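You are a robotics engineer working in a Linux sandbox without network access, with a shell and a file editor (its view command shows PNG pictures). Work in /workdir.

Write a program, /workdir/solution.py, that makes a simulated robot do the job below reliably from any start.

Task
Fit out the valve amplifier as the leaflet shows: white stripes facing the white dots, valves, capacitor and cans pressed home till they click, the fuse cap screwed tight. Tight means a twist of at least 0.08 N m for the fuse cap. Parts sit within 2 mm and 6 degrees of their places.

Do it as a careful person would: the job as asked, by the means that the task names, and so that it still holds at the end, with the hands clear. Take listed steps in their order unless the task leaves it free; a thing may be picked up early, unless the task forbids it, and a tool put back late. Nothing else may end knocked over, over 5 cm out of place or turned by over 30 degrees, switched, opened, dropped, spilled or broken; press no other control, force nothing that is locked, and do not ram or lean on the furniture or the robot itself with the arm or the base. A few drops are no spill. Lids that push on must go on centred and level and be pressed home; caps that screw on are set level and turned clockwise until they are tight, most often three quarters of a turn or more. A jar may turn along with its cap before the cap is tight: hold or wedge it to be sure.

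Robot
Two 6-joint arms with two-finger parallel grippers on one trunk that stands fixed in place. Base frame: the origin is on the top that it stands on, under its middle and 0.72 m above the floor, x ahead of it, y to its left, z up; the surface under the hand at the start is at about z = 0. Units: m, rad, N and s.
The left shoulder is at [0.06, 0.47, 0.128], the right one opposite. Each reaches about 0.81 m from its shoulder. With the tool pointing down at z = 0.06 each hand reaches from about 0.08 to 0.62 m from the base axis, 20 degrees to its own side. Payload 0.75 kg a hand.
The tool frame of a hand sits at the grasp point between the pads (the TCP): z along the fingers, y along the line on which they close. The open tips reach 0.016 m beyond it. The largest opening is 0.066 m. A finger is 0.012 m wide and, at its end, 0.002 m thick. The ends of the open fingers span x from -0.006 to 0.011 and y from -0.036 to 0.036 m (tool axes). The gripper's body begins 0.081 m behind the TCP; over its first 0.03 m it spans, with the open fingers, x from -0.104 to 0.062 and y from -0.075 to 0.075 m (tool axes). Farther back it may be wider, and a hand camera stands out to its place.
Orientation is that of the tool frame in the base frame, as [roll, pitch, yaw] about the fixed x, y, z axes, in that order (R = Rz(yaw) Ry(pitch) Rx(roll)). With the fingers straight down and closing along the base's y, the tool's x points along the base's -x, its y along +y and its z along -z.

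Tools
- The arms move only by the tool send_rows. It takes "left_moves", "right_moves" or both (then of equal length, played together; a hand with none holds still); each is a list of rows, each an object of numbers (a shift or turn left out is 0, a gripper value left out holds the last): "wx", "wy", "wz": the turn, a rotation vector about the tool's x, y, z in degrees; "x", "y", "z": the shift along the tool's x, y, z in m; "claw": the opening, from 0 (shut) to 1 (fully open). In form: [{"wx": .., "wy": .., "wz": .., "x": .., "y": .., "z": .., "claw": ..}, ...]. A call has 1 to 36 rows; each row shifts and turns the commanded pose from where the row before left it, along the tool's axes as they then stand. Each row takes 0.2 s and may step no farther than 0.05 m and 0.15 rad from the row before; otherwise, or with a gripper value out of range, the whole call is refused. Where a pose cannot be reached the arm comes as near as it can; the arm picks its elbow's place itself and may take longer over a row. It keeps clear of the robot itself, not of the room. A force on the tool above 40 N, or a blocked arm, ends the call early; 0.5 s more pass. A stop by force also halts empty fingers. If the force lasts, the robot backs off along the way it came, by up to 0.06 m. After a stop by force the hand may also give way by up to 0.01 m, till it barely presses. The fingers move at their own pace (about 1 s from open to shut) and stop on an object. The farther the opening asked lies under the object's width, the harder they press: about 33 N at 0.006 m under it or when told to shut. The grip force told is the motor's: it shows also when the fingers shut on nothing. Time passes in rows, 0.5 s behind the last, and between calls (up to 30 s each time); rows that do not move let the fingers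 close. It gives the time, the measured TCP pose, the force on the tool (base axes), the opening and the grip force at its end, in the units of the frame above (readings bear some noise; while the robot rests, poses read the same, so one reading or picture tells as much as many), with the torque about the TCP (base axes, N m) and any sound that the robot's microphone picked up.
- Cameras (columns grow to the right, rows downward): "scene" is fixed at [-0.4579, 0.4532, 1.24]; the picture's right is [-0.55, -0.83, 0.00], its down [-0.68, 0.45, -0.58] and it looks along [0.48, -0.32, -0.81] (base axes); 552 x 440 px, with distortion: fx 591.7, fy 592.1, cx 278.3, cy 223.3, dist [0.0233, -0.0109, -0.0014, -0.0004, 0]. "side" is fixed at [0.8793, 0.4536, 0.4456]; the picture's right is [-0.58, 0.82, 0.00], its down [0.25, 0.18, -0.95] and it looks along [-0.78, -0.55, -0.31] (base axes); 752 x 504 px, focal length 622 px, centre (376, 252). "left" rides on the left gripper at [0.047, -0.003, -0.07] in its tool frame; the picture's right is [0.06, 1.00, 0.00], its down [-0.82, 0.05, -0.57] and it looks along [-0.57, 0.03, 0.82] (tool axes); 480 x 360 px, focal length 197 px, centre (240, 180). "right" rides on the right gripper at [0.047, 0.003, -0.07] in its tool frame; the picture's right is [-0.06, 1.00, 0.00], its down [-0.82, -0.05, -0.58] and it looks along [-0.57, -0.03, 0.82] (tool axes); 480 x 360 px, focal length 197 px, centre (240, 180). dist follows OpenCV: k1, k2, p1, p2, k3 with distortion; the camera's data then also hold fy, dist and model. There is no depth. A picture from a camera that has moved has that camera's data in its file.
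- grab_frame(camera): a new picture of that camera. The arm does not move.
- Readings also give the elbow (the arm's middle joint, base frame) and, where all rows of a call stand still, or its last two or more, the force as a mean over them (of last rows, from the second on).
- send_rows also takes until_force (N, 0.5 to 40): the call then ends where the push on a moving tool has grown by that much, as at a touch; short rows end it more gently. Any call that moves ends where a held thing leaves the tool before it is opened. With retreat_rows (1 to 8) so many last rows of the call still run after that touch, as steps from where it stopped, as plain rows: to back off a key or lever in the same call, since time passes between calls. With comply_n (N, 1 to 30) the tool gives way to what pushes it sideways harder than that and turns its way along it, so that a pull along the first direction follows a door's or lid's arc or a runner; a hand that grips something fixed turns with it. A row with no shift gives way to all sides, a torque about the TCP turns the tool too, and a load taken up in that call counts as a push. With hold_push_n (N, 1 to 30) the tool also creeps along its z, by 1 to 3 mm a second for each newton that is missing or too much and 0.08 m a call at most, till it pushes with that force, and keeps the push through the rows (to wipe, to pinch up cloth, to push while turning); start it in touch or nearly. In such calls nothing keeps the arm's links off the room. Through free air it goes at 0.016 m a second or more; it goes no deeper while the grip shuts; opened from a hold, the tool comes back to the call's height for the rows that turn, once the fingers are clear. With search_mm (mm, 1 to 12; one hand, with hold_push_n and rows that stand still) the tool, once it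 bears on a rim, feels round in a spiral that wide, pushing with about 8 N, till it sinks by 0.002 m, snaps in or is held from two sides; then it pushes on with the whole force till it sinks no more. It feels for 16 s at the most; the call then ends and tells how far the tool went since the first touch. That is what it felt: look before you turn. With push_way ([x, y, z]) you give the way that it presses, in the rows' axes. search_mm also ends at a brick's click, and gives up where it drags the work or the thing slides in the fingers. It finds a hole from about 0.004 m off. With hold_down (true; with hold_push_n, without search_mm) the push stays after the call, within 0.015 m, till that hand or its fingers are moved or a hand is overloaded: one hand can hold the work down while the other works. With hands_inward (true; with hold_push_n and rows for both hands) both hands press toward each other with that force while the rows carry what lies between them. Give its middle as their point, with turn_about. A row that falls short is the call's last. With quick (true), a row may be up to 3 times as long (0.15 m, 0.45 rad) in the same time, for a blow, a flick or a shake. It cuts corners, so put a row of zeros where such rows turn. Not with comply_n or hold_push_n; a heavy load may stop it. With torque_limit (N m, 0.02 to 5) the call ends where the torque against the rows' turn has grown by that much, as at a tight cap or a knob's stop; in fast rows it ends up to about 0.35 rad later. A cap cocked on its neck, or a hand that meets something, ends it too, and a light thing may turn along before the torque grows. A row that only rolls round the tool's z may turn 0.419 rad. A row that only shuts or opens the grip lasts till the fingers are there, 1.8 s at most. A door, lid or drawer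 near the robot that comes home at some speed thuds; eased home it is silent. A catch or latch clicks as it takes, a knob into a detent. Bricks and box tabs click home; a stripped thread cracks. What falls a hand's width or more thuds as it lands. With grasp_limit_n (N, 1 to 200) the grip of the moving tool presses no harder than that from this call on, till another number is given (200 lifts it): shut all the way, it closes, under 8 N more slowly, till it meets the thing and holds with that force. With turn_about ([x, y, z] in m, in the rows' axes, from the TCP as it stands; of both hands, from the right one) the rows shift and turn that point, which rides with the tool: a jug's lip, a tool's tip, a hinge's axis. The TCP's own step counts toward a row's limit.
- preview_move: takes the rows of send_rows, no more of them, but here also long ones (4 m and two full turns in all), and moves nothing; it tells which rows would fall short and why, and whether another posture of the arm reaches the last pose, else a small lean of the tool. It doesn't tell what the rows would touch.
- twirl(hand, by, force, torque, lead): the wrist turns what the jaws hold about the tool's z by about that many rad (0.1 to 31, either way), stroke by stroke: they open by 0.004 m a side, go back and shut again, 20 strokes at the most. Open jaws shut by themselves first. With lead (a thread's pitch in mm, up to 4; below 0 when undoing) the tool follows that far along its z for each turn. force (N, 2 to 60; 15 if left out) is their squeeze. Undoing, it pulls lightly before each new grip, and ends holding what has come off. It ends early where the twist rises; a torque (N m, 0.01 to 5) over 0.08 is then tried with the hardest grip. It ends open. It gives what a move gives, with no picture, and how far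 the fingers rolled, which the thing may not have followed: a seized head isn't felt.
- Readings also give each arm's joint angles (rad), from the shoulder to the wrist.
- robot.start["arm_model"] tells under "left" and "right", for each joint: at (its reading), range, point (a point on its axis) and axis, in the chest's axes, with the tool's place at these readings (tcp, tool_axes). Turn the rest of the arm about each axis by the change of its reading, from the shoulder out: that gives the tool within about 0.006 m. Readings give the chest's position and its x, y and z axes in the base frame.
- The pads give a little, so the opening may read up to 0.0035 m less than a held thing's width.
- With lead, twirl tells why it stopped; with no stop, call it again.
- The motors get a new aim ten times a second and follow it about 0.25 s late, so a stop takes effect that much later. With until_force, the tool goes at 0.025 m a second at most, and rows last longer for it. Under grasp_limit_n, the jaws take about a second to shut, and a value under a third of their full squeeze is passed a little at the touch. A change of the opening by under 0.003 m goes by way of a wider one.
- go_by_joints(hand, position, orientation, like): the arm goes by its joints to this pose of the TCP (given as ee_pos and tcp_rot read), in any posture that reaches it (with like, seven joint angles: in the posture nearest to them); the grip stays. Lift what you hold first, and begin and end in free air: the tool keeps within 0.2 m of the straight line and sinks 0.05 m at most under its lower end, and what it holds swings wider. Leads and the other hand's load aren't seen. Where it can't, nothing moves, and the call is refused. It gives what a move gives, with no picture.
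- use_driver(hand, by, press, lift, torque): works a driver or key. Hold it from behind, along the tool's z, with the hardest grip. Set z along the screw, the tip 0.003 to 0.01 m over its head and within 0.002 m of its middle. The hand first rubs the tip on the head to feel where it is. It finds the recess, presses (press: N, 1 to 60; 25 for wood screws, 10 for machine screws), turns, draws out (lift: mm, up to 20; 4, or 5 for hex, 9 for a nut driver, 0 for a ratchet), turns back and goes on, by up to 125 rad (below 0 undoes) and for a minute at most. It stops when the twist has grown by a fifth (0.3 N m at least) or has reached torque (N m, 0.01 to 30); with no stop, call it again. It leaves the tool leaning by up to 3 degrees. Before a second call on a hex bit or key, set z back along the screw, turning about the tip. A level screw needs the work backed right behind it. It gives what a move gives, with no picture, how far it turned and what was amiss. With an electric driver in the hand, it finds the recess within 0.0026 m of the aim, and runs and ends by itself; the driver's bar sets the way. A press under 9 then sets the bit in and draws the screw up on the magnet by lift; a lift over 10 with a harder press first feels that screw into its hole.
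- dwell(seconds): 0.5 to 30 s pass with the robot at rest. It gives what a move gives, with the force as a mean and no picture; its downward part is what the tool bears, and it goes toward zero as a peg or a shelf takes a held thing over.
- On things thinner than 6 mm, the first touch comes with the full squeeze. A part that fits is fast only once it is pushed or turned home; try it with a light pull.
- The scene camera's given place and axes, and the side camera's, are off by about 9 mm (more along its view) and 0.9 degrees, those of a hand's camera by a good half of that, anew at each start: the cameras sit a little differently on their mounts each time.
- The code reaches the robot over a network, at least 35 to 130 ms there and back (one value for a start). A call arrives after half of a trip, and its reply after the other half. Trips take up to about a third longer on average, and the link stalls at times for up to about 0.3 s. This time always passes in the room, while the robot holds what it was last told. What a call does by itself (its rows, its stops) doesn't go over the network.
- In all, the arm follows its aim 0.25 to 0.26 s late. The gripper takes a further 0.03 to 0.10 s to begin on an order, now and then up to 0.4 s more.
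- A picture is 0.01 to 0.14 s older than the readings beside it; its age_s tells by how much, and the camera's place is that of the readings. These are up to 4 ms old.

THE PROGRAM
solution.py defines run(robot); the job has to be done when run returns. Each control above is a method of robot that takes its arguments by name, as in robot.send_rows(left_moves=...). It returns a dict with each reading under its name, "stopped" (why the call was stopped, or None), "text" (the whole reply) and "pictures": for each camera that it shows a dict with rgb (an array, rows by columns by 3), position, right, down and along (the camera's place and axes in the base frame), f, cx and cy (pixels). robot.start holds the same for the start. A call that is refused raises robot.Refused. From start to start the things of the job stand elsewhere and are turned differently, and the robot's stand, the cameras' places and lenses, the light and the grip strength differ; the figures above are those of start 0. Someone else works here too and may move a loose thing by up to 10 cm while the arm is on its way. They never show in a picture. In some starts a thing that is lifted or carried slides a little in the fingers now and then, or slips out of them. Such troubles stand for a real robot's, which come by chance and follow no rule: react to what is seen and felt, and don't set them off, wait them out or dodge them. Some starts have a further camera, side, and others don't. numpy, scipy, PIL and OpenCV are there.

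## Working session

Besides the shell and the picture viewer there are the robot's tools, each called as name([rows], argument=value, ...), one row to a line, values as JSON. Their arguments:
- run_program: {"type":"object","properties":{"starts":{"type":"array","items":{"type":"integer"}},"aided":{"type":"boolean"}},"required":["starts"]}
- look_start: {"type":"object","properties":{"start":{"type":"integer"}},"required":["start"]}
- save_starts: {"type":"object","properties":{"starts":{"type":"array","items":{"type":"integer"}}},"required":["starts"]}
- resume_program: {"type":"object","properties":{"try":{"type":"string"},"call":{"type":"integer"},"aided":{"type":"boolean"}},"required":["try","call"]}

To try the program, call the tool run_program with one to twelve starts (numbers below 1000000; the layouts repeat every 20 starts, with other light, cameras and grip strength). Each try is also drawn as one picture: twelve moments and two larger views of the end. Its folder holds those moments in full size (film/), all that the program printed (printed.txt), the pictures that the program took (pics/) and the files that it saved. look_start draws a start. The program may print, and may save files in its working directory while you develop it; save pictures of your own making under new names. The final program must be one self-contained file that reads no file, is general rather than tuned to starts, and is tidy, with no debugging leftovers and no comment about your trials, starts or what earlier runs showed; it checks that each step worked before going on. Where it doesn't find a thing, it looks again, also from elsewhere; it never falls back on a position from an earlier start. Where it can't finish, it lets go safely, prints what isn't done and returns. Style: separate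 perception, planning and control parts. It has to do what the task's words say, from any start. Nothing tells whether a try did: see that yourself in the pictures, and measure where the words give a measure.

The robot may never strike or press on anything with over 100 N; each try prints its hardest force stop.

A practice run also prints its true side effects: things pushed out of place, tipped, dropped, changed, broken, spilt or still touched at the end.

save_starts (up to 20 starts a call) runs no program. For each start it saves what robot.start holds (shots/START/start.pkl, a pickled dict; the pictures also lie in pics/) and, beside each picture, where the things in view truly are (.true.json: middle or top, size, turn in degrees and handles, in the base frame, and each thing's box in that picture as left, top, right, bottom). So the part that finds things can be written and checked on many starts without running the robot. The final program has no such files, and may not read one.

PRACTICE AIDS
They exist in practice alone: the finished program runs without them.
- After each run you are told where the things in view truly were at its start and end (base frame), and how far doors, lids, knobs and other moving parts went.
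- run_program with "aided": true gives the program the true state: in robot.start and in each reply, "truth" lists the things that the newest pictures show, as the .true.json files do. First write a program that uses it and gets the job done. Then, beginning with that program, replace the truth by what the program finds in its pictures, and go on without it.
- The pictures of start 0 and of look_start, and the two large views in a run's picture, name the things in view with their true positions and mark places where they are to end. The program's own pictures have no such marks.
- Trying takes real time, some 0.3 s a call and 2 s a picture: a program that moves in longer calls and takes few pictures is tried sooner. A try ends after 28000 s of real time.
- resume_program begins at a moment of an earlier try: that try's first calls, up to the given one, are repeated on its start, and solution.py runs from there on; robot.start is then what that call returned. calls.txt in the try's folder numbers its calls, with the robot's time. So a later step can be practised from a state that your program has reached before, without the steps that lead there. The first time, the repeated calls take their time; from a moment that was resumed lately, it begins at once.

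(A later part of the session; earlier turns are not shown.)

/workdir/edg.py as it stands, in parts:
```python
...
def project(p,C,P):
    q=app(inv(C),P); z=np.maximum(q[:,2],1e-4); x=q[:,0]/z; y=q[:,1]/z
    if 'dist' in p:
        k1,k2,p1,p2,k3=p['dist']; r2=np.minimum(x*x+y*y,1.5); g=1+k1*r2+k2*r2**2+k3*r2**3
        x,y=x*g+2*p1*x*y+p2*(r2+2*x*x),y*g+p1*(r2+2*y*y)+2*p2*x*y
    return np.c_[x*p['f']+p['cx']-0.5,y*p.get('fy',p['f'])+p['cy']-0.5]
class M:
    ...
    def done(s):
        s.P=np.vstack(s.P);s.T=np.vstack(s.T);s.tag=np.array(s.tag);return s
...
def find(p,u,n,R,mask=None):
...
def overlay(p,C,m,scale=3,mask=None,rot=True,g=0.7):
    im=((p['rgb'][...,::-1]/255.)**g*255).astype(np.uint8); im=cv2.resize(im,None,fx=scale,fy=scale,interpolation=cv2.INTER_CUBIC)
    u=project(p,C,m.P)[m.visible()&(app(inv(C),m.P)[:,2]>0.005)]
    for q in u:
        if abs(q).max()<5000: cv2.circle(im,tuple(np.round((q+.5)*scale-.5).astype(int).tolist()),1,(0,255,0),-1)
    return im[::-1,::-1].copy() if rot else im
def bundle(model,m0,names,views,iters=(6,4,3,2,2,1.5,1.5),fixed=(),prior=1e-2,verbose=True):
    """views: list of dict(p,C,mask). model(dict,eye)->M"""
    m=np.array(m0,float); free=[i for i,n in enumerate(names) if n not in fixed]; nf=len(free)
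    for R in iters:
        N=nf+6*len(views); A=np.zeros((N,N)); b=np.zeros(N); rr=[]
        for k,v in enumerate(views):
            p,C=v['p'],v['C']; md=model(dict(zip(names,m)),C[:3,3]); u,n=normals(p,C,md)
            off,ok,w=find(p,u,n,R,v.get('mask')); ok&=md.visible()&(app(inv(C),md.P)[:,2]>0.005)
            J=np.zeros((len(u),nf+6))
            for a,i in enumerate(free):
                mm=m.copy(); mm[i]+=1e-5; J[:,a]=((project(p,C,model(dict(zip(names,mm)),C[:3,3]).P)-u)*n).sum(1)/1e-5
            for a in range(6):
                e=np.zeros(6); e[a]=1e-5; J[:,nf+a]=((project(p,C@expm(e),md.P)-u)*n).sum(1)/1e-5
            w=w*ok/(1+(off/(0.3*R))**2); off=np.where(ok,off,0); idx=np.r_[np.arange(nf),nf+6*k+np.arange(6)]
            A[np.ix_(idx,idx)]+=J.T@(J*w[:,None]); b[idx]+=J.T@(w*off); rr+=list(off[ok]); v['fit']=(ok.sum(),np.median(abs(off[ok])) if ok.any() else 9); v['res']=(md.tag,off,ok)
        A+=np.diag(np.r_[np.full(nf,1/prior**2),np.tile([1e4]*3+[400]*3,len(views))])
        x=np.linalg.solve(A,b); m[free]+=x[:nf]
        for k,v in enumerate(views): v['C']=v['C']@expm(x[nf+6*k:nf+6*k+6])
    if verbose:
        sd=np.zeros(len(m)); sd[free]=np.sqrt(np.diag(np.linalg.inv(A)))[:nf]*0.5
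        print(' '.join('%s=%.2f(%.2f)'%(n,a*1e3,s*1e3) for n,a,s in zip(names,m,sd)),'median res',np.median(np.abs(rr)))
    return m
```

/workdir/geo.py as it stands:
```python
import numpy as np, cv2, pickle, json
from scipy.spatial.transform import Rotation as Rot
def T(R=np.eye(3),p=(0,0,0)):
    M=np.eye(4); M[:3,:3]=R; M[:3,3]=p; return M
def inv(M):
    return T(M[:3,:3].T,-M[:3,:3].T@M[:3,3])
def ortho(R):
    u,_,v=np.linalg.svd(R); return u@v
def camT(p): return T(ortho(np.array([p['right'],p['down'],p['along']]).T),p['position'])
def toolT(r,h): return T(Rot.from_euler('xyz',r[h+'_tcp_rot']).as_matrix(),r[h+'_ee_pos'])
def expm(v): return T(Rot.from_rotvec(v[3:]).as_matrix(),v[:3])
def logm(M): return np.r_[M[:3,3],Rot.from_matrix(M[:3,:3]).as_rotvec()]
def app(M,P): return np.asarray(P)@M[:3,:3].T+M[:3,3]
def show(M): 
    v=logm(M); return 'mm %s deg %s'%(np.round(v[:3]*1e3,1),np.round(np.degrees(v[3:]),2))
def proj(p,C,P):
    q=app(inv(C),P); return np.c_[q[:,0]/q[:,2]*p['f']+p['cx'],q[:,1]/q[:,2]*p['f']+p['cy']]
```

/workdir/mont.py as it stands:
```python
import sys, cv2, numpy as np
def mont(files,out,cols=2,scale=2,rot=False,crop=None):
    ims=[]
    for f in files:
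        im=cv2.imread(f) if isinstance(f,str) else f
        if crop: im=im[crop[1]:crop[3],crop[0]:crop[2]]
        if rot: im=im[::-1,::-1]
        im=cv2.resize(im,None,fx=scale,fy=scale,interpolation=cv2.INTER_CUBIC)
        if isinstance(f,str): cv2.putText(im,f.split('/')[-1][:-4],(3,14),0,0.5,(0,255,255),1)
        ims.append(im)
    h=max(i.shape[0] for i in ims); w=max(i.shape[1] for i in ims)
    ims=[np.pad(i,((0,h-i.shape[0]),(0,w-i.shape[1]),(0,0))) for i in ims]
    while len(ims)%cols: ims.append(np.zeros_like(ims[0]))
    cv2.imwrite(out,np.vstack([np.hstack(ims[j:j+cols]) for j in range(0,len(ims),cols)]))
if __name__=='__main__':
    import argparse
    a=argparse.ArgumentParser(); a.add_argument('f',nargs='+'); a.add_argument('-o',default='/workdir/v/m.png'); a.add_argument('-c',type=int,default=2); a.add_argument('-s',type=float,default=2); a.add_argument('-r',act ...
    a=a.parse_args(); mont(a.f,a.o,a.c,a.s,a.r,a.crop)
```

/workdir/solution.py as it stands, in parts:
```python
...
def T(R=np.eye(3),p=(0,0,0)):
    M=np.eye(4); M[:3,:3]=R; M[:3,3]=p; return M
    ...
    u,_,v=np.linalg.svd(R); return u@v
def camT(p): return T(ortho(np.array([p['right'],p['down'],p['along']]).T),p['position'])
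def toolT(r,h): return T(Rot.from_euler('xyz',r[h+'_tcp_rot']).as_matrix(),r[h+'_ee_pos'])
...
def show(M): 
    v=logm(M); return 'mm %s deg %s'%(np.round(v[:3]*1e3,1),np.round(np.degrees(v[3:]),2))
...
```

View /workdir/v/a.png

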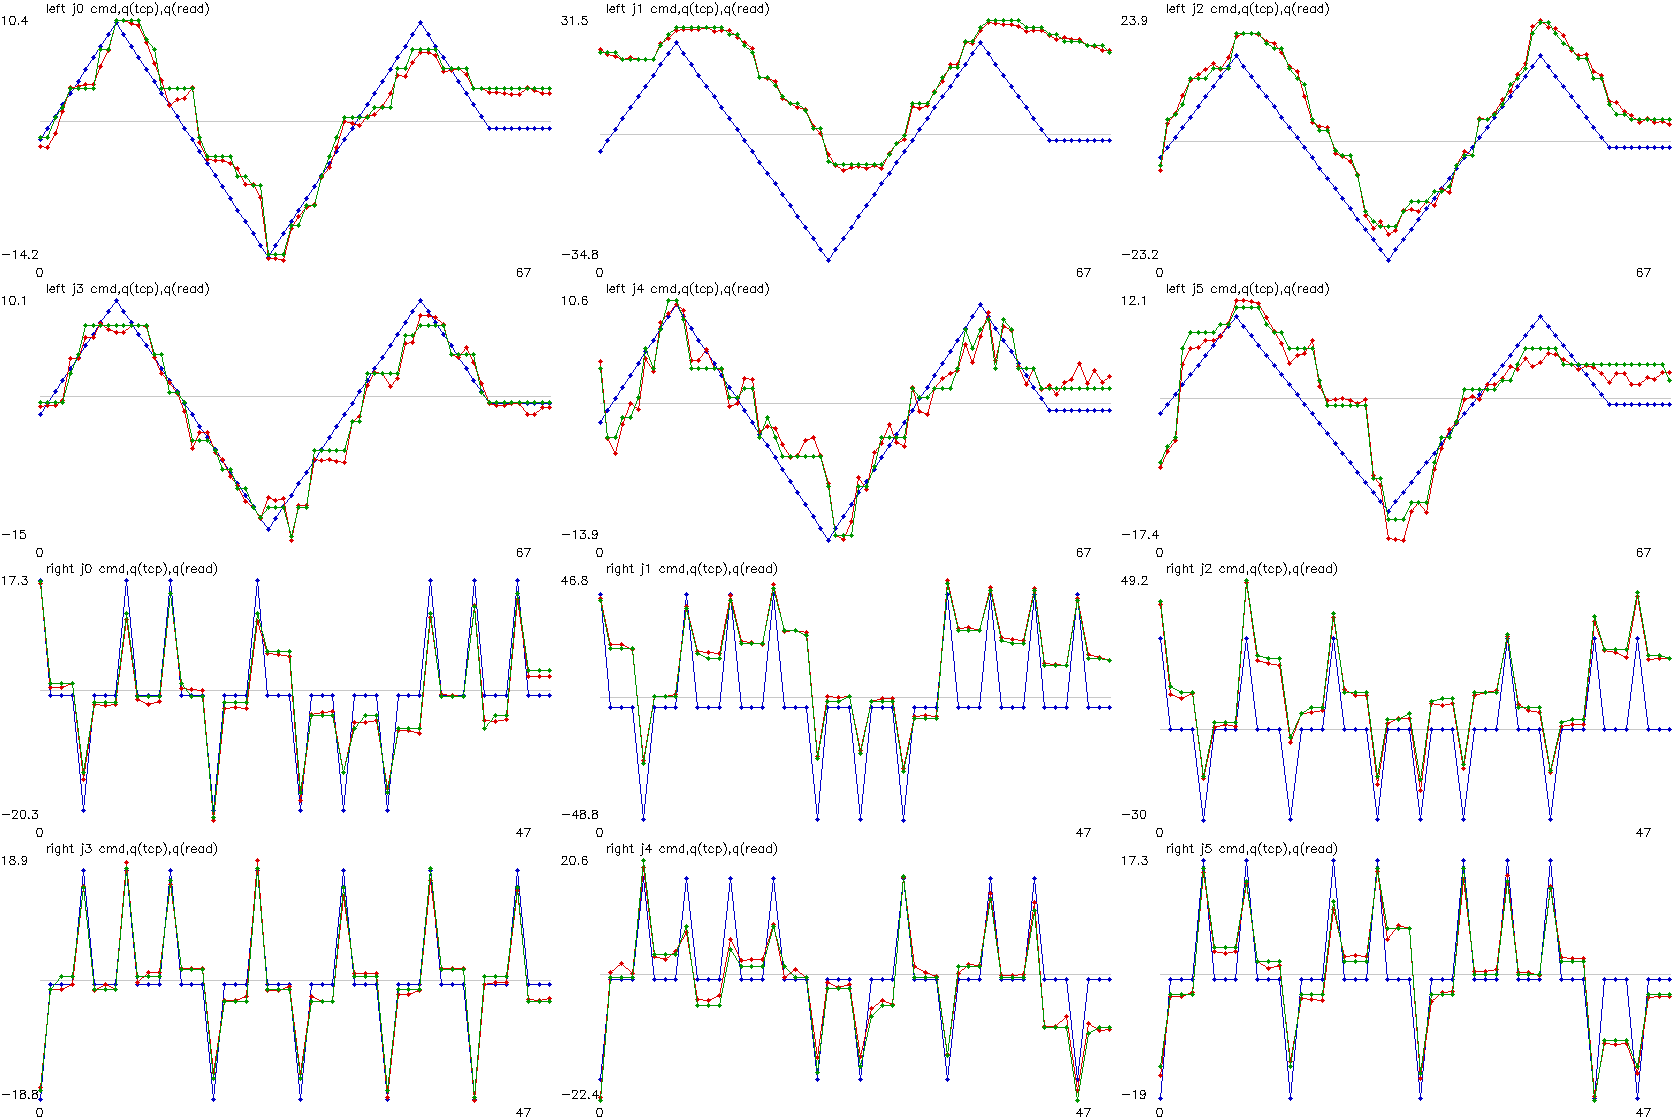

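```bash
cd /workdir; cat > f1.py <<'E'
from edg import *
import mont
from scipy.optimize import least_squares
L=pickle.load(open('runs/004_start1/log.pkl','rb'))
def px(p,ox,oy): return np.array([479-((p[0]-ox+.5)/2-.5),359-((p[1]-oy+.5)/2-.5)])
obs=[(0,(0,0),{1:dict(A=(318,436),B=(329,399),F=(166,0),O=(0,346)),-1:dict(A=(613,456),B=(607,414),F=(785,0),O=(960,388))}),
(2,(960,0),{1:dict(A=(1350,441),B=(1357,400),F=(1243,0),O=(1030,326)),-1:dict(A=(1501,451),B=(1497,407),F=(1603,0),O=(1797,367))}),
(4,(0,720),{1:dict(A=(465,1165),F=(423,720),O=(222,1056)),-1:dict(A=(465,1165),F=(512,720),O=(657,1081))})]
def pts(m,w,s):
    A=np.array([m[0],m[1],m[2]]);B=np.array([m[3],m[4],m[5]]);F=np.array([m[6],m[7],-0.04]);O=np.array([m[8],m[9],-0.02])
    return {k:(v+[0,w/2,0])*[1,s,1] for k,v in dict(A=A,B=B,F=F,O=O).items()}
def res(x):
    r=list(x[10:13]*1e3/0.1)+list(x[13:]/0.005)
    for i,o,d in obs:
        h,rd,g=L[i]; p=g['pictures'][h]; C=inv(toolT(rd,h))@camT(p)@expm(x[10:])
        for s,e in d.items():
            P=pts(x,rd[h+'_gripper_width'],s); U={k:project(p,C,[v])[0] for k,v in P.items()}
            for k,u in e.items():
                u=px(u,*o)
                if k in 'AB': r+=list(U[k]-u)
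                else:
                    a=U['B' if k=='F' else 'A']; t=U[k]-a; t/=np.linalg.norm(t); r.append(t[0]*(u-a)[1]-t[1]*(u-a)[0])
    return np.array(r)
x0=np.array([.01,0,.016,0,0,.016,-.02,.002,.02,.02,0,0,0,0,0,0])
s=least_squares(lambda x:np.r_[res(x)[:3]*0.02,res(x)[3:],(x[1]-0)*1e4],x0)
print(np.round(s.x*1e3,1),np.round(s.fun,1))
E
python3 f1.py
```

```text
[ 12.2   0.   13.4   2.8  -0.4  11.8 -12.4   4.   19.6  14.   -3.2  -0.1
  -0.   -0.2   4.   -1.4] [-0.6 -0.  -0.  -0.   0.8 -0.3 -0.3  0.  -0.5  1.3 -0.1 -1.5 -0.3  1.2
 -0.7  1.  -0.9  1.9  0.7 -0.5  0.  -1.  -2.6  2.8  1.3 -0.   0.3 -1.4
 -1.9 -0.4  1.1 -0.6  1.2  0.5  0.4 -0.6  1.4  0.7  0. ]
```

```bash
cd /workdir; mkdir -p src; cat > src/10_geometry.py <<'E'
import cv2
import numpy as np
from scipy.spatial.transform import Rotation

MM = 1e-3
DEG = np.pi / 180


# ---------------------------------------------------------------------------
# Geometry: poses are 4x4 matrices, twists are [shift, rotation vector].
# ---------------------------------------------------------------------------

def pose(rot=np.eye(3), pos=(0, 0, 0)):
    m = np.eye(4)
    m[:3, :3], m[:3, 3] = rot, pos
    return m


def shift(x=0.0, y=0.0, z=0.0):
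    return pose(pos=(x, y, z))


def turn(x=0.0, y=0.0, z=0.0):
    return pose(cv2.Rodrigues(np.array([x, y, z], float))[0])


def flat(x, y, yaw):
    return shift(x, y) @ turn(z=yaw)


def inverse(m):
    return pose(m[:3, :3].T, -m[:3, :3].T @ m[:3, 3])


def from_twist(v):
    return shift(*v[:3]) @ turn(*v[3:])


def to_twist(m):
    return np.r_[m[:3, 3], Rotation.from_matrix(m[:3, :3]).as_rotvec()]


def apply(m, points):
    return np.asarray(points, float) @ m[:3, :3].T + m[:3, 3]


def adjoint(m):
    """Maps a small twist given in the frame m to the frame that m is given in."""
    rot = m[:3, :3]
    return np.block([[rot, np.cross(m[:3, 3], rot.T).T], [np.zeros((3, 3)), rot]])


def from_axes(axes, pos):
    u, _, vt = np.linalg.svd(np.array(axes, float).T)
    return pose(u @ vt, pos)


def heading(m):
    return np.arctan2(m[1, 0], m[0, 0])


def wrap(angle):
    return (angle + np.pi) % (2 * np.pi) - np.pi


def norm(v, axis=-1):
    return np.linalg.norm(v, axis=axis)


def spread(shifts, turns):
    """Covariance of a twist from its standard deviations."""
    return np.diag(np.r_[np.broadcast_to(shifts, 3), np.broadcast_to(turns, 3)] ** 2)

E
cat > src/20_shapes.py <<'E'

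# ---------------------------------------------------------------------------
# Shapes: the edges that a thing shows and the solids with which it hides others.
# ---------------------------------------------------------------------------

class Shape:
    """Edge and solid model of a rigid thing; all sizes are given in millimetres."""

    def __init__(self):
        self.points, self.tangents = np.zeros((0, 3)), np.zeros((0, 3))
        self.walls, self.tubes, self.boxes = [], [], []

    def _add(self, points, tangents):
        self.points = np.vstack([self.points, points * MM])
        self.tangents = np.vstack([self.tangents, tangents])
        return self

    def line(self, a, b, step=5.0):
        a, b = np.array(a, float), np.array(b, float)
        n = int(np.ceil(norm(b - a) / step))
        t = (np.arange(n)[:, None] + 0.5) / n
        return self._add(a + t * (b - a), np.tile((b - a) / norm(b - a), (n, 1)))

    def circle(self, z, r, at=(0, 0)):
        n = int(10 + 1.5 * r)
        a = (np.arange(n) + 0.5) * 2 * np.pi / n
        c, s = np.cos(a), np.sin(a)
        return self._add(np.c_[at[0] + r * c, at[1] + r * s, np.full(n, z)], np.c_[-s, c, 0 * a])

    def rectangle(self, z, half_x, half_y):
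        corners = [(-half_x, -half_y, z), (half_x, -half_y, z), (half_x, half_y, z), (-half_x, half_y, z)]
        for a, b in zip(corners, corners[1:] + corners[:1]):
            self.line(a, b)
        return self

    def wall(self, profile, at=(0, 0), step=2.5):
        """A turned surface, [(z, radius), ...]; its outline depends on where it is seen from."""
        for (z0, r0), (z1, r1) in zip(profile, profile[1:]):
            n = int(np.ceil(np.hypot(z1 - z0, r1 - r0) / step))
            for t in (np.arange(n) + 0.5) / n:
                self.walls.append((at[0] * MM, at[1] * MM, (z0 + t * (z1 - z0)) * MM, (r0 + t * (r1 - r0)) * MM,
                                   (r1 - r0) / (z1 - z0)))
        return self

    def solid(self, z0, z1, outer, inner=0.0, at=(0, 0)):
        self.tubes.append(np.array([*at, z0, z1, outer, inner]) * MM)
        return self

    def box(self, low, high):
        self.boxes.append(np.array([low, high]) * MM)
        return self

    def tube(self, z0, z1, outer, inner=0.0, at=(0, 0)):
        for r in (outer, inner) if inner else (outer,):
            self.circle(z0, r, at).circle(z1, r, at)
        return self.wall([(z0, outer), (z1, outer)], at, 4.0).solid(z0, z1, outer, inner, at)

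    def outline(self, eye):
        """Points and tangents of the edges that face a viewer at eye."""
        points, tangents = [self.points], [self.tangents]
        if self.walls:
            x, y, z, r, slope = np.array(self.walls).T
            reach = (r + slope * (eye[2] - z)) / np.hypot(eye[0] - x, eye[1] - y)
            for side in (-1, 1):
                a = np.arctan2(eye[1] - y, eye[0] - x) + side * np.arccos(np.clip(reach, -1, 1))
                c, s, seen = np.cos(a), np.sin(a), abs(reach) < 0.98
                points.append(np.c_[x + r * c, y + r * s, z][seen])
                tangents.append(np.c_[slope * c, slope * s, np.ones(len(z))][seen])
        points, tangents = np.vstack(points), np.vstack(tangents)
        seen = ~self.hides(points, eye)
        return points[seen], tangents[seen]

    def hides(self, points, eye, margin=-0.05 * MM):
        """Which of the points lie behind this shape's solids, grown by margin."""
        ray = eye - points
        ray[abs(ray) < 1e-9] = 1e-9
        hidden = np.zeros(len(points), bool)
        for x, y, z0, z1, outer, inner in self.tubes:
            t = np.sort(np.clip((np.array([z0 - margin, z1 + margin])[:, None] - points[:, 2]) / ray[:, 2], 0, 1), 0)
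            a, b = points[:, :2] - (x, y) + t[:, :, None] * ray[:, :2]
            along = np.clip(-(a * (b - a)).sum(1) / (((b - a) ** 2).sum(1) + 1e-14), 0, 1)
            hidden |= ((t[1] > t[0]) & (norm(a + along[:, None] * (b - a)) < outer + margin)
                       & (np.maximum(norm(a), norm(b)) > inner - margin))
        for low, high in self.boxes:
            t = np.sort([(low - margin - points) / ray, (high + margin - points) / ray], 0)
            hidden |= np.minimum(t[1].min(1), 1) > np.maximum(t[0].max(1), 0)
        return hidden

E
cat > src/30_picture.py <<'E'

# ---------------------------------------------------------------------------
# Perception: fitting edge models to pictures.
# ---------------------------------------------------------------------------

class Picture:
    """A camera picture with its lens and its edges."""

    BINS = 8

    def __init__(self, data):
        self.rgb = np.asarray(data["rgb"])
        self.height, self.width = self.rgb.shape[:2]
        self.focal = np.array([data["f"], data.get("fy", data["f"])])
        self.centre = np.array([data["cx"], data["cy"]]) - 0.5
        self.dist = data.get("dist")
        self.given_pose = from_axes([data["right"], data["down"], data["along"]], data["position"])
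        self.smooth = cv2.GaussianBlur(self.rgb.astype(np.float32), (0, 0), 0.7)
        self.blocked = np.zeros((self.height, self.width), bool)
        self.distances = self._edge_distances()

    def _edge_distances(self):
        """For each direction of edge, the distance from every pixel to the nearest such edge."""
        soft = cv2.GaussianBlur(self.smooth, (0, 0), 0.6)
        gain = 250 / (soft.mean(2, keepdims=True) + 15)
        dx, dy = (cv2.Sobel(soft, cv2.CV_32F, i, 1 - i) * gain for i in (1, 0))
        best = (dx ** 2 + dy ** 2).argmax(2)[..., None]
        dx, dy = (np.take_along_axis(d, best, 2)[..., 0] for d in (dx, dy))
        edges = cv2.Canny(dx.astype(np.int16), dy.astype(np.int16), 50, 90, L2gradient=True) > 0
        direction = np.arctan2(dy, dx) * self.BINS / np.pi
        maps = []
        for k in range(self.BINS):
            near = abs((direction - k + self.BINS / 2) % self.BINS - self.BINS / 2) < 1
            maps.append(cv2.distanceTransform((~(edges & near)).astype(np.uint8), cv2.DIST_L2, 3))
        return np.array(maps)

    def project(self, points):
        p = points[..., :2] / np.maximum(points[..., 2:], 1e-3)
        if self.dist is not None:
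            k1, k2, p1, p2, k3 = self.dist
            x, y, r2 = p[..., 0], p[..., 1], np.minimum((p ** 2).sum(-1), 1.5)
            g = 1 + r2 * (k1 + r2 * (k2 + r2 * k3))
            p = np.stack([x * g + 2 * p1 * x * y + p2 * (r2 + 2 * x * x),
                          y * g + 2 * p2 * x * y + p1 * (r2 + 2 * y * y)], -1)
        return p * self.focal + self.centre

    def index(self, pixels):
        return (np.clip(np.rint(pixels[..., 1]), 0, self.height - 1).astype(int),
                np.clip(np.rint(pixels[..., 0]), 0, self.width - 1).astype(int))

    def shows(self, pixels):
        inside = ((pixels > 3) & (pixels < (self.width - 4, self.height - 4))).all(-1)
        return inside & ~self.blocked[self.index(pixels)]

    def colours(self, pixels):
        pixels = pixels.astype(np.float32)
        return cv2.remap(self.smooth, pixels[..., 0], pixels[..., 1], cv2.INTER_LINEAR,
                         borderMode=cv2.BORDER_REPLICATE)

    def normals(self, points, tangents):
        along = self.project(points + 1e-4 * tangents) - self.project(points)
        return along[..., ::-1] * (1, -1) / (norm(along)[..., None] + 1e-12)

    def closeness(self, pixels, normals, reach):
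        """From 1 on an edge of the same direction down to 0 at reach pixels from one."""
        k = np.rint(np.arctan2(normals[..., 1], normals[..., 0]) * self.BINS / np.pi).astype(int) % self.BINS
        return np.maximum(1 - self.distances[(k, *self.index(pixels))] / reach, 0)

    def find_edges(self, pixels, normals, reach):
        """Offset along each normal to the likeliest edge, and that edge's weight (0: none)."""
        steps = np.arange(-reach - 1, reach + 1.01, 0.5)
        line = pixels[:, None] + steps[:, None] * normals[:, None]
        side = (normals[:, ::-1] * (-1, 1))[:, None]
        profile = sum(self.colours(line + k * side) for k in (-1, 0, 1)) / 3
        slope = norm(profile[:, 2:] - profile[:, :-2])
        before, middle, after = slope[:, :-2], slope[:, 1:-1], slope[:, 2:]
        contrast = np.minimum(middle / (profile[:, 2:-2].mean(2) + 15), 0.25)
        steps = steps[2:-2]
        merit = ((middle >= before) & (middle > after)) * contrast * np.exp(-(steps / reach) ** 2)
        pick = np.arange(len(pixels)), merit.argmax(1)
        bend = np.minimum(before[pick] - 2 * middle[pick] + after[pick], -1e-6)
        offset = steps[pick[1]] + np.clip(0.25 * (before[pick] - after[pick]) / bend, -0.5, 0.5)
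        return offset, (merit[pick] > 0) * (contrast[pick] > 0.05) * np.minimum(contrast[pick] / 0.2, 1)


class Fit:
    """Pose of a thing in a camera's frame, with what the picture alone says about its twist."""

    def __init__(self, where, information, support, count):
        self.pose, self.information, self.support, self.count = where, information, support, count


class Fitter:
    """Fits a pose to views: pairs of a picture and a function that gives the edges to be seen at a pose.

    The pose is that of the thing in the camera's frame; twists are in the thing's own frame.
    """

    EDGE_NOISE = 1.0  # pixels; generous, as the errors of neighbouring points go together

    def __init__(self, views, guess, covariance):
        self.views, self.guess = views, guess
        values, vectors = np.linalg.eigh(covariance)
        self.basis = vectors * np.sqrt(np.maximum(values, 1e-14))

    def _pose(self, state):
        return self.guess @ from_twist(self.basis @ state)

    def _edges(self, state):
        """For each view: the picture, pixels, normals and the pixels' derivatives by the twist."""
        where = self._pose(state)
        for picture, edges in self.views:
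            points, tangents = edges(where)
            seen = apply(where, points)
            keep = (seen[:, 2] > 10 * MM) & picture.shows(picture.project(seen))
            if keep.any():
                points, seen = points[keep], seen[keep]
                pixels = picture.project(seen)
                moves = [np.tile(e, (len(points), 1)) for e in np.eye(3)] + [np.cross(e, points) for e in np.eye(3)]
                slopes = np.stack([picture.project(seen + 1e-5 * m @ where[:3, :3].T) - pixels for m in moves], -1)
                yield picture, pixels, picture.normals(seen, tangents[keep] @ where[:3, :3].T), slopes / 1e-5

    def _search(self, keep):
        """A few distinct starting states, from a random search that narrows down."""
        views = [(picture, pixels[::n], normals[::n], slopes[::n] @ self.basis)
                 for picture, pixels, normals, slopes in self._edges(np.zeros(6))
                 for n in [1 + len(pixels) // 250]]
        if not views:
            return []
        slopes = np.concatenate([v[3] for v in views])
        gains, axes = np.linalg.eigh(np.einsum("nij,nik->jk", slopes, slopes) / len(slopes))
        gains = np.sqrt(np.maximum(gains, 1e-9))  # pixels moved by one standard deviation
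        rng = np.random.default_rng(0)
        states = np.vstack([np.zeros(6), rng.normal(0, 1.3, (2500, 6)) * np.minimum(gains / 3, 1)])
        for reach in (10, 6, 4, 2.5):
            merit = sum(picture.closeness(pixels + (states @ (moves @ axes).reshape(-1, 6).T).reshape(len(states), -1, 2),
                                          normals, reach).sum(1) for picture, pixels, normals, moves in views)
            states = states[np.argsort(0.003 * (states ** 2).sum(1) - merit / len(slopes))]
            best = []
            while len(states) and len(best) < 12:
                best.append(states[0])
                states = states[norm((states - states[0]) * gains) > 0.5 * reach]
            jitter = rng.normal(0, 1, (len(best), 100, 6)) * np.minimum(0.2 * reach / gains, 0.7)
            states = np.vstack([best, (np.array(best)[:, None] + jitter).reshape(-1, 6)])
        return [axes @ s for s in best[:keep]]

    def _refine(self, state):
        for reach in (3, 3, 2, 2, 1.5, 1.5):
            information, pull, found, count = np.zeros((6, 6)), np.zeros(6), 0.0, 0
            for picture, pixels, normals, slopes in self._edges(state):
                offset, weight = picture.find_edges(pixels, normals, reach)
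                found += ((weight > 0) * np.exp(-(offset / 0.9) ** 2)).sum()
                count += len(pixels)
                weight = weight / (1 + (offset / (0.33 * reach)) ** 2) / self.EDGE_NOISE ** 2
                rows = np.einsum("ni,nij->nj", normals, slopes)
                information += rows.T @ (rows * weight[:, None])
                pull += rows.T @ (weight * offset)
            state = state + np.linalg.solve(self.basis.T @ information @ self.basis + np.eye(6),
                                            self.basis.T @ pull - state)
        return Fit(self._pose(state), information, found / max(count, 1), count), state

    def fit(self, starts=3):
        results = [self._refine(s) for s in [np.zeros(6)] + (self._search(starts) if starts else [])]
        return max(results, key=lambda r: r[0].support - 0.003 * r[1] @ r[1])[0]

E
cat > build.sh <<'E'
#!/bin/bash
cd /workdir; cat src/[0-8]*.py > core.py; cat core.py $1 > solution.py
E
chmod +x build.sh; ./build.sh /dev/null
cat > f2.py <<'E'
import core as K, edg, mont, pickle, numpy as np, time
from edg import *
sh=dict(ax=.0122,ay=0,az=.0134,bx=.0028,by=0,bz=.0118,fx=-.0124,fy=.004,ox=.0196,oy=.014)
def fingers(s,w,eye=None):
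    m=M(eye)
    for sg in (1,-1):
        f=lambda x,y,z:np.array([x,(y+w/2)*sg,z])
        A,B=f(s['ax'],s['ay'],s['az']),f(s['bx'],s['by'],s['bz'])
        m.line(A,B,6,'tip'); m.line(B,f(s['fx'],s['fy'],-.04),30,'far'); m.line(A,f(s['ox'],s['oy'],-.02),30,'out')
    return m.done()
cams=[]
for i in range(20):
    s=pickle.load(open(f'shots/{i}/start.pkl','rb'))
    for h in ('left','right'):
        cams.append(dict(name=(i,h),nom=inv(toolT(s,h))@camT(s['pictures'][h]),pics=[(s['pictures'][h],s[h+'_gripper_width'])]))
for h,r,g in pickle.load(open('runs/004_start1/log.pkl','rb')):
    if r[h+'_gripper_width']>0.01: cams[2+(h=='right')]['pics'].append((g['pictures'][h],r[h+'_gripper_width']))
for c in cams:
    views=[(K.Picture(p),(lambda m:lambda where:(m.P,m.T))(fingers(sh,w))) for p,w in c['pics']]
    A=K.adjoint(c['nom']); t=time.time()
    f=K.Fitter(views,inv(c['nom']),A@K.spread(4e-3,0.5*K.DEG)@A.T).fit(); c['C']=inv(f.pose)
    print(c['name'],round(f.support,2),f.count,show(T(c['C'][:3,:3]@c['nom'][:3,:3].T,c['C'][:3,3]-c['nom'][:3,3])),round(time.time()-t,2))
pickle.dump(cams,open('f2.pkl','wb'))
def ov(c,k=0):
    m=fingers(sh,c['pics'][k][1],c['C'][:3,3]); return overlay(c['pics'][k][0],c['C'],m,2,g=0.5)[:480]
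mont.mont([ov(cams[i]) for i in (0,1,4,5)]+[ov(cams[2],k) for k in (1,3)]+[ov(cams[3],k) for k in (1,4)],'v/a.png',2,1)
E
python3 f2.py
```

```text
(0, 'left') 0.85 132 mm [ 6.5 -0.2 -9.5] deg [ 0.08 -0.73 -0.16] 0.25
(0, 'right') 0.83 132 mm [ 7.2  1.9 -1.7] deg [-0.09 -0.71  0.  ] 0.21
(1, 'left') 0.86 660 mm [ 0.8 -2.8 -3.1] deg [ 0.35 -0.44 -0.05] 0.75
(1, 'right') 0.83 660 mm [  5.9   0.  -10.7] deg [-0.25 -0.14  0.48] 0.49
(2, 'left') 0.83 132 mm [-0.7  1.8  6.4] deg [ 0.28 -0.58 -0.49] 0.21
(2, 'right') 0.81 132 mm [ 2.2  3.5 -2.8] deg [ 0.4  -0.44 -0.32] 0.13
(3, 'left') 0.87 132 mm [  6.3  -5.5 -13.9] deg [ 0.1  -0.71 -0.01] 0.16
(3, 'right') 0.86 132 mm [ 2.8  0.7 -1.1] deg [ 0.03 -0.47  0.17] 0.1
(4, 'left') 0.81 132 mm [ 4.3  0.7 -1.7] deg [-0.06 -0.43  0.15] 0.13
(4, 'right') 0.84 132 mm [ 1.1 -1.3  3.8] deg [-0.53 -0.75  0.46] 0.11
(5, 'left') 0.86 132 mm [ 5.5  0.2 -7.8] deg [-0.06 -0.65 -0.46] 0.14
(5, 'right') 0.84 132 mm [ 7.1 -0.1 -3.9] deg [ 0.42 -0.58 -0.28] 0.16
(6, 'left') 0.8 132 mm [-0.1  4.3  2.4] deg [-0.36 -0.82  0.16] 0.15
(6, 'right') 0.87 132 mm [ 9.4 -1.2 -9.7] deg [ 0.11 -0.4   0.08] 0.15
(7, 'left') 0.81 132 mm [ 8.2  0.2 -7.2] deg [-0.08 -0.91 -0.01] 0.22
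(7, 'right') 0.85 132 mm [-0.2  0.3  1.9] deg [ 0.15 -0.84  0.16] 0.21
(8, 'left') 0.81 132 mm [ 8.9 -2.6 -3.4] deg [ 0.   -0.66 -0.3 ] 0.14
(8, 'right') 0.82 132 mm [-0.7 -1.5  2. ] deg [ 0.25 -0.71  0.56] 0.11
(9, 'left') 0.87 132 mm [ 6.5  1.3 -8.7] deg [ 0.21 -0.49 -0.69] 0.15
(9, 'right') 0.82 132 mm [ 1.  -7.2  2.6] deg [ 0.55 -0.57  0.24] 0.17
(10, 'left') 0.78 132 mm [-0.9  2.7  1.5] deg [-0.14 -0.84 -0.02] 0.23
(10, 'right') 0.84 132 mm [ 6.  -0.  -6.6] deg [ 0.22 -0.43  0.46] 0.12
(11, 'left') 0.85 132 mm [ 4.5 -8.6  0.3] deg [ 0.34 -0.36  0.21] 0.19
(11, 'right') 0.85 132 mm [ 3.7 -3.6 -5.1] deg [ 0.19 -0.69  0.23] 0.29
(12, 'left') 0.87 132 mm [ 10.9   3.6 -11.9] deg [-0.17 -0.59 -0.11] 0.18
(12, 'right') 0.9 132 mm [ 8.6  9.7 -7.9] deg [-0.07 -0.23 -0.41] 0.31
(13, 'left') 0.84 132 mm [ 4.1 -4.  -9. ] deg [ 0.42 -0.28 -0.32] 0.15
(13, 'right') 0.83 132 mm [ 5.6  1.8 -2.5] deg [ 0.39 -0.85  0.13] 0.11
(14, 'left') 0.83 132 mm [ 7.9 -1.2 -6.1] deg [-0.59 -0.64  0.2 ] 0.23
(14, 'right') 0.87 132 mm [ 5.4 -1.3 -9.5] deg [-0.2  -0.66 -0.14] 0.23
(15, 'left') 0.82 132 mm [ 3.5 -3.5 -1.9] deg [ 0.08 -0.51  0.28] 0.22
(15, 'right') 0.86 132 mm [ 9.6  1.1 -7.8] deg [ 0.22 -0.5  -0.28] 0.16
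(16, 'left') 0.83 132 mm [ 4.4  0.8 -4.9] deg [ 0.07 -0.63 -0.35] 0.13
(16, 'right') 0.86 132 mm [11.6  0.7 -5.2] deg [ 0.05 -0.64  0.44] 0.11
(17, 'left') 0.86 132 mm [ 3.4 -6.2 -4.7] deg [ 0.07 -1.05 -1.31] 0.22
(17, 'right') 0.84 132 mm [15.1  1.9 -5. ] deg [ 0.07 -0.49  0.07] 0.29
(18, 'left') 0.81 132 mm [ 8.7  0.5 -6.2] deg [ 0.09 -0.9  -0.08] 0.21
(18, 'right') 0.83 132 mm [ 1.7 -0.   3.1] deg [ 0.28 -0.64 -0.12] 0.15
(19, 'left') 0.74 132 mm [-9.  -1.5  5.5] deg [-0.56 -1.08  0.18] 0.24
(19, 'right') 0.82 132 mm [-2.3  0.9  1.5] deg [ 0.48 -1.03 -0.24] 0.12
```

View /workdir/v/a.png

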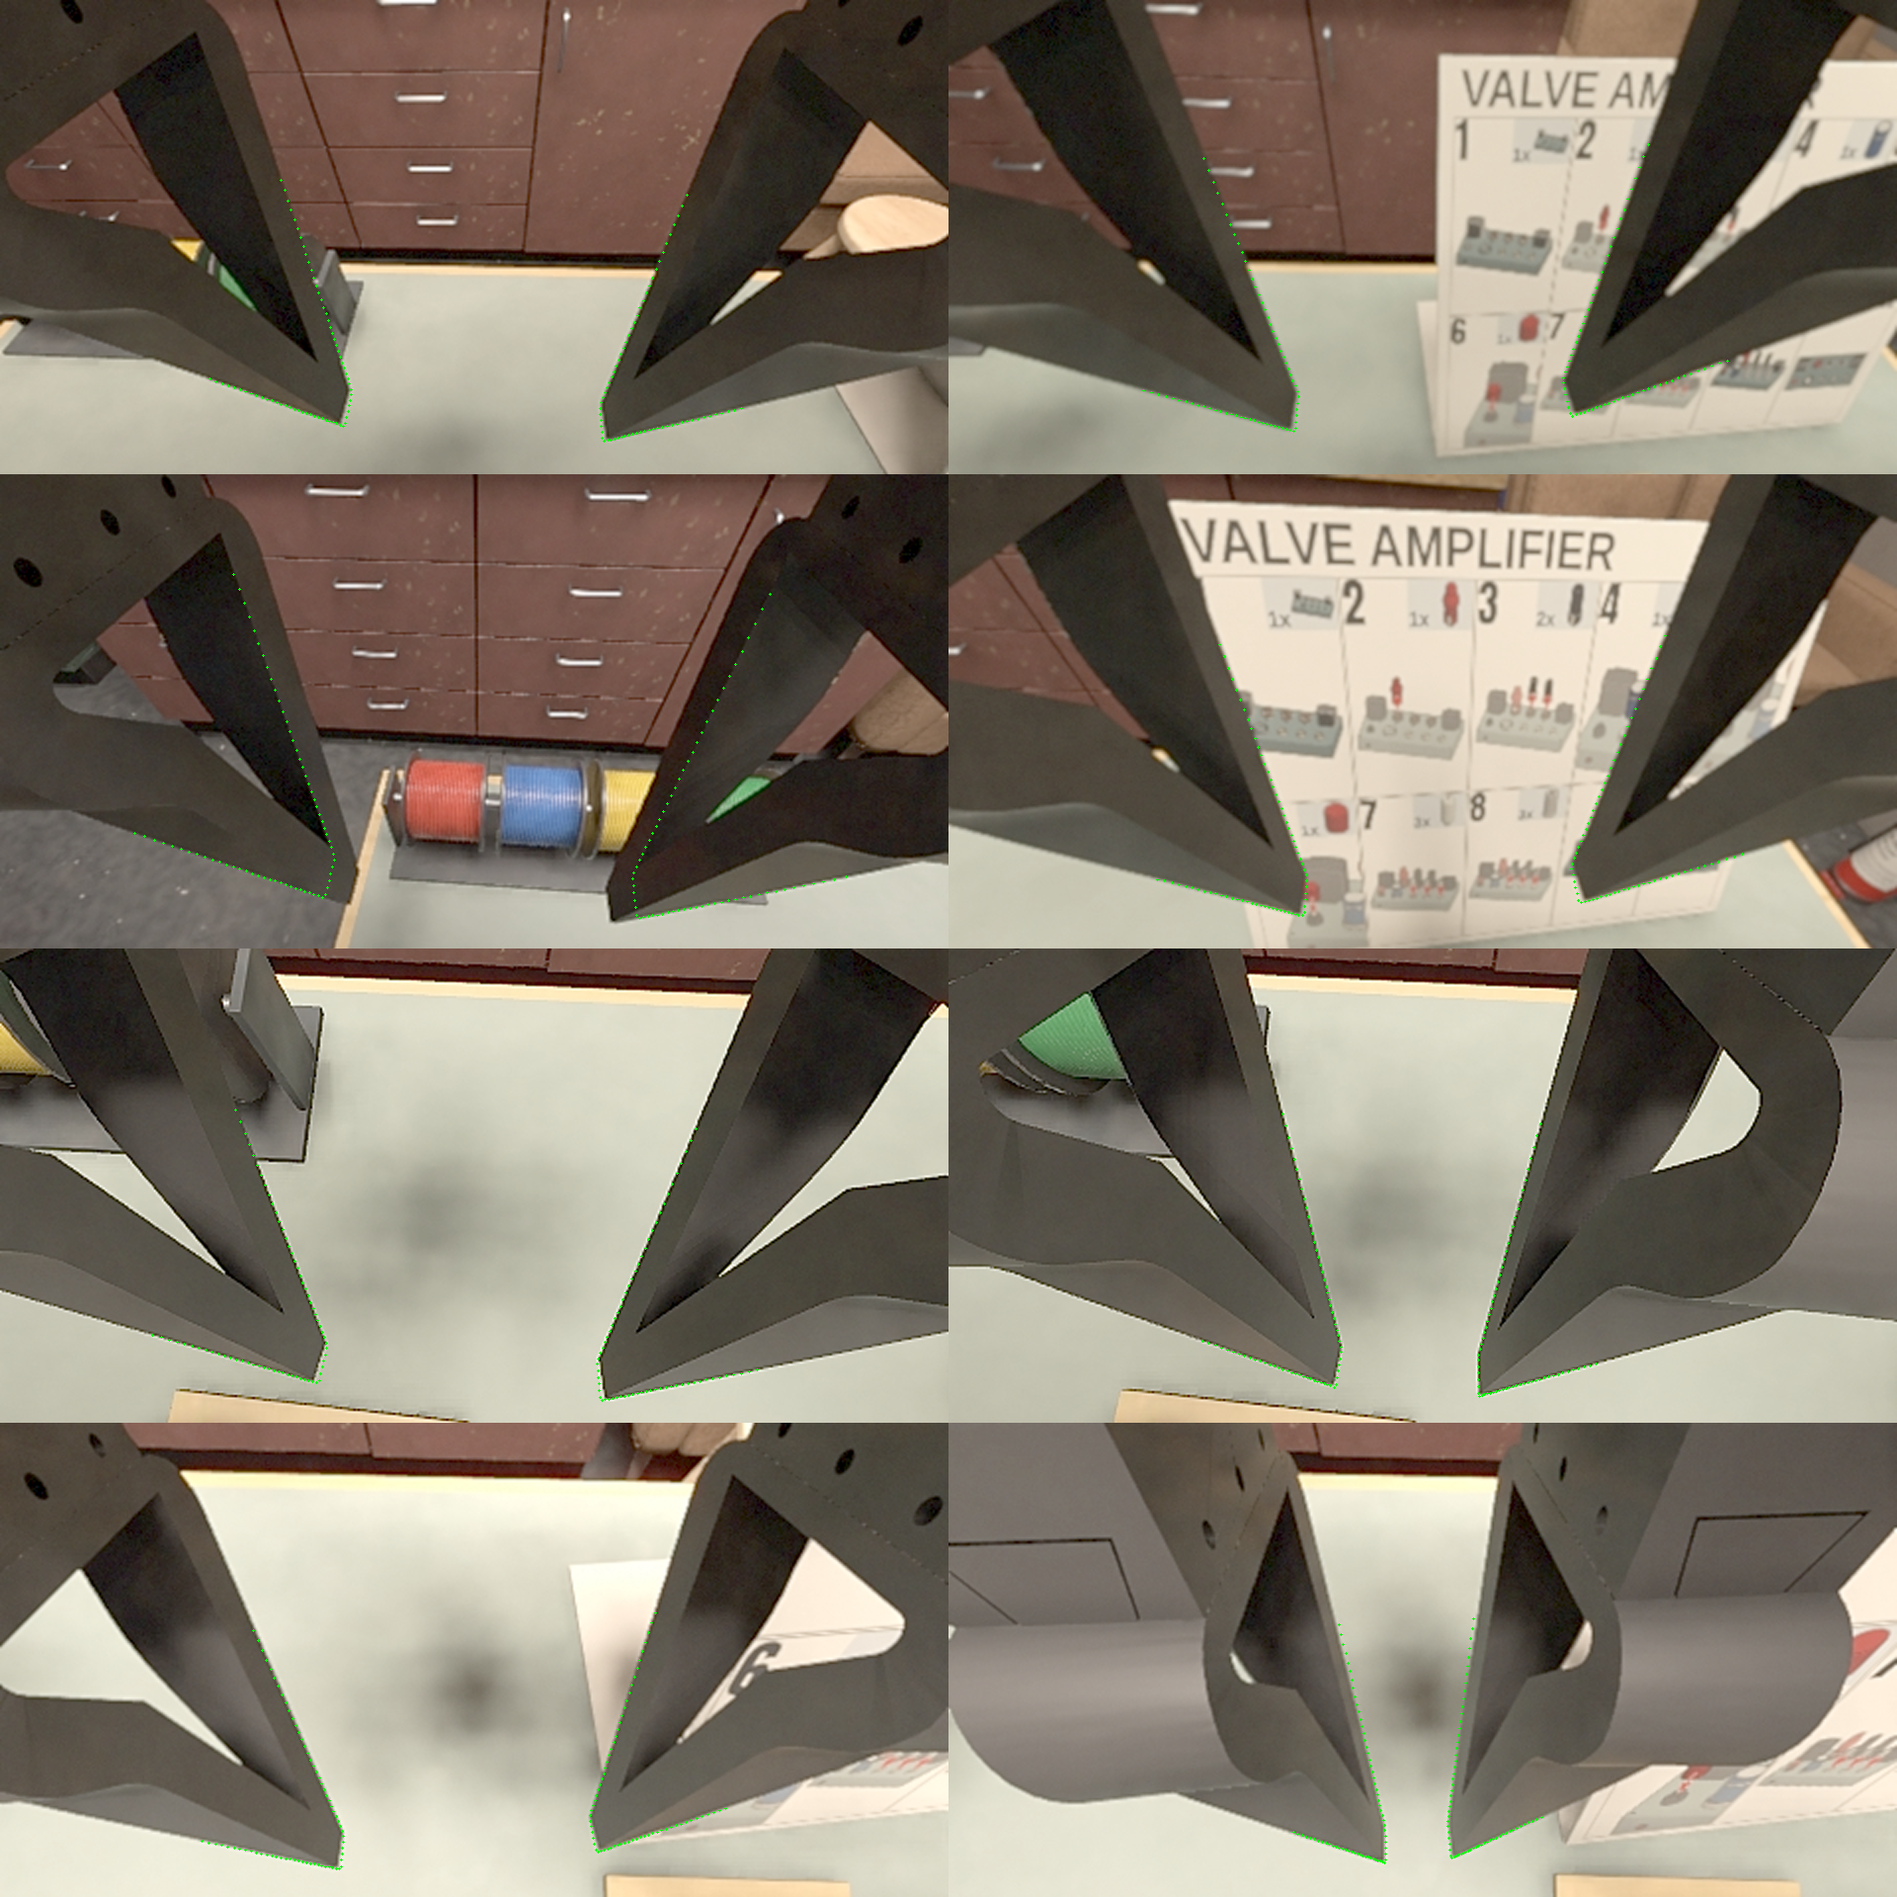

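```bash
cd /workdir; cat > f3.py <<'E'
import core as K, edg, mont, pickle, numpy as np, time
from edg import *
from scipy.optimize import least_squares
src=open('f2.py').read(); exec(src[src.index('def fingers'):src.index('cams=[]')].replace('-.04','-.035').replace('-.02)','-.012)'))
sh=dict(ax=.0072,ay=0,az=.0174,bx=-.0022,by=0,bz=.0158,fx=-.017,fy=.004,ox=.0146,oy=.013)
cams=pickle.load(open('f2.pkl','rb'))
names=list(sh); m=np.array(list(sh.values()))
for c in cams:
    views=[]
    for p,w in c['pics']:
        q=dict(p); q['rgb']=np.maximum(p['rgb'],int(0.4*np.median(p['rgb'][20:120])))
        views.append((K.Picture(q),(lambda m:lambda where:(m.P,m.T))(fingers(sh,w))))
    A=K.adjoint(c['nom']); f=K.Fitter(views,inv(c['nom']),A@K.spread(4e-3,0.5*K.DEG)@A.T).fit(); c['C']=inv(f.pose); c['s']=f.support
cams=[c for c in cams if c['name']!=(2,'left')]
for R in (4,3,3,2,2,2,1.5,1.5,1.5):
    nf=len(m); N=nf+6*len(cams); A=np.zeros((N,N)); b=np.zeros(N); rr=[]
    for k,c in enumerate(cams):
        idx=np.r_[np.arange(nf),nf+6*k+np.arange(6)]; c['r']=[]
        for p,wd in c['pics']:
            md=fingers(dict(zip(names,m)),wd); C=c['C']; u,n=normals(p,C,md); off,ok,w=find(p,u,n,R); J=np.zeros((len(u),nf+6))
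            for i in range(nf):
                mm=m.copy(); mm[i]+=1e-5; J[:,i]=((project(p,C,fingers(dict(zip(names,mm)),wd).P)-u)*n).sum(1)/1e-5
            for a in range(6):
                e=np.zeros(6); e[a]=1e-5; J[:,nf+a]=((project(p,C@expm(e),md.P)-u)*n).sum(1)/1e-5
            w=w*ok/(1+(off/(0.3*R))**2)*np.where(md.tag=='tip',3,1); A[np.ix_(idx,idx)]+=J.T@(J*w[:,None]); b[idx]+=J.T@(w*off); c['r']+=list(off[ok])
        W=np.r_[[1/4e-3**2]*3,[1/0.006**2]*3]; d=logm(inv(c['nom'])@c['C']); A[idx[nf:],idx[nf:]]+=W; b[idx[nf:]]-=W*d
    A[:nf,:nf]+=np.eye(nf)*1e4; x=np.linalg.solve(A,b); m+=x[:nf]
    for k,c in enumerate(cams): c['C']=c['C']@expm(x[nf+6*k:nf+6*k+6])
sd=np.sqrt(np.diag(np.linalg.inv(A)))
print(' '.join('%s=%.2f(%.2f)'%(n,a*1e3,s*1e3) for n,a,s in zip(names,m,sd)))
D=np.array([logm(T(c['C'][:3,:3]@c['nom'][:3,:3].T,c['C'][:3,3]-c['nom'][:3,3])) for c in cams])*np.r_[[1e3]*3,[57.3]*3]
print(np.round(D.mean(0),2),np.round(D.std(0),2)); print([(c['name'],round(np.median(np.abs(c['r'])),2)) for c in cams][:12]); print(np.round(D[:4],1))
pickle.dump(cams,open('f3.pkl','wb'))
E
python3 f3.py
```

```text
ax=8.98(0.65) ay=0.25(0.10) az=16.04(0.69) bx=-0.84(0.65) by=-0.10(0.07) bz=15.18(0.67) fx=-19.09(0.71) fy=4.96(0.12) ox=14.43(0.66) oy=13.54(0.52)
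[-0.   -0.28  0.    0.11  0.    0.  ] [4.64 3.31 5.19 0.31 0.17 0.27]
[((0, 'left'), np.float64(0.07)), ((0, 'right'), np.float64(0.13)), ((1, 'left'), np.float64(0.09)), ((1, 'right'), np.float64(0.14)), ((2, 'right'), np.float64(0.15)), ((3, 'left'), np.float64(0.06)), ((3, 'right'), np.float64(0.1)), ((4, 'left'), np.float64(0.06)), ((4, 'right'), np.float64(0.05)), ((5, 'left'), np.float64(0.08)), ((5, 'right'), np.float64(0.12)), ((6, 'left'), np.float64(0.07))]
[[ 1.7 -0.3 -5.2  0.1 -0.1 -0.2]
 [ 2.4  2.3  2.3  0.2 -0.   0.1]
 [-4.1 -3.2  1.4  0.1  0.2 -0.2]
 [ 1.3  0.2 -6.9 -0.1  0.4  0.5]]
```

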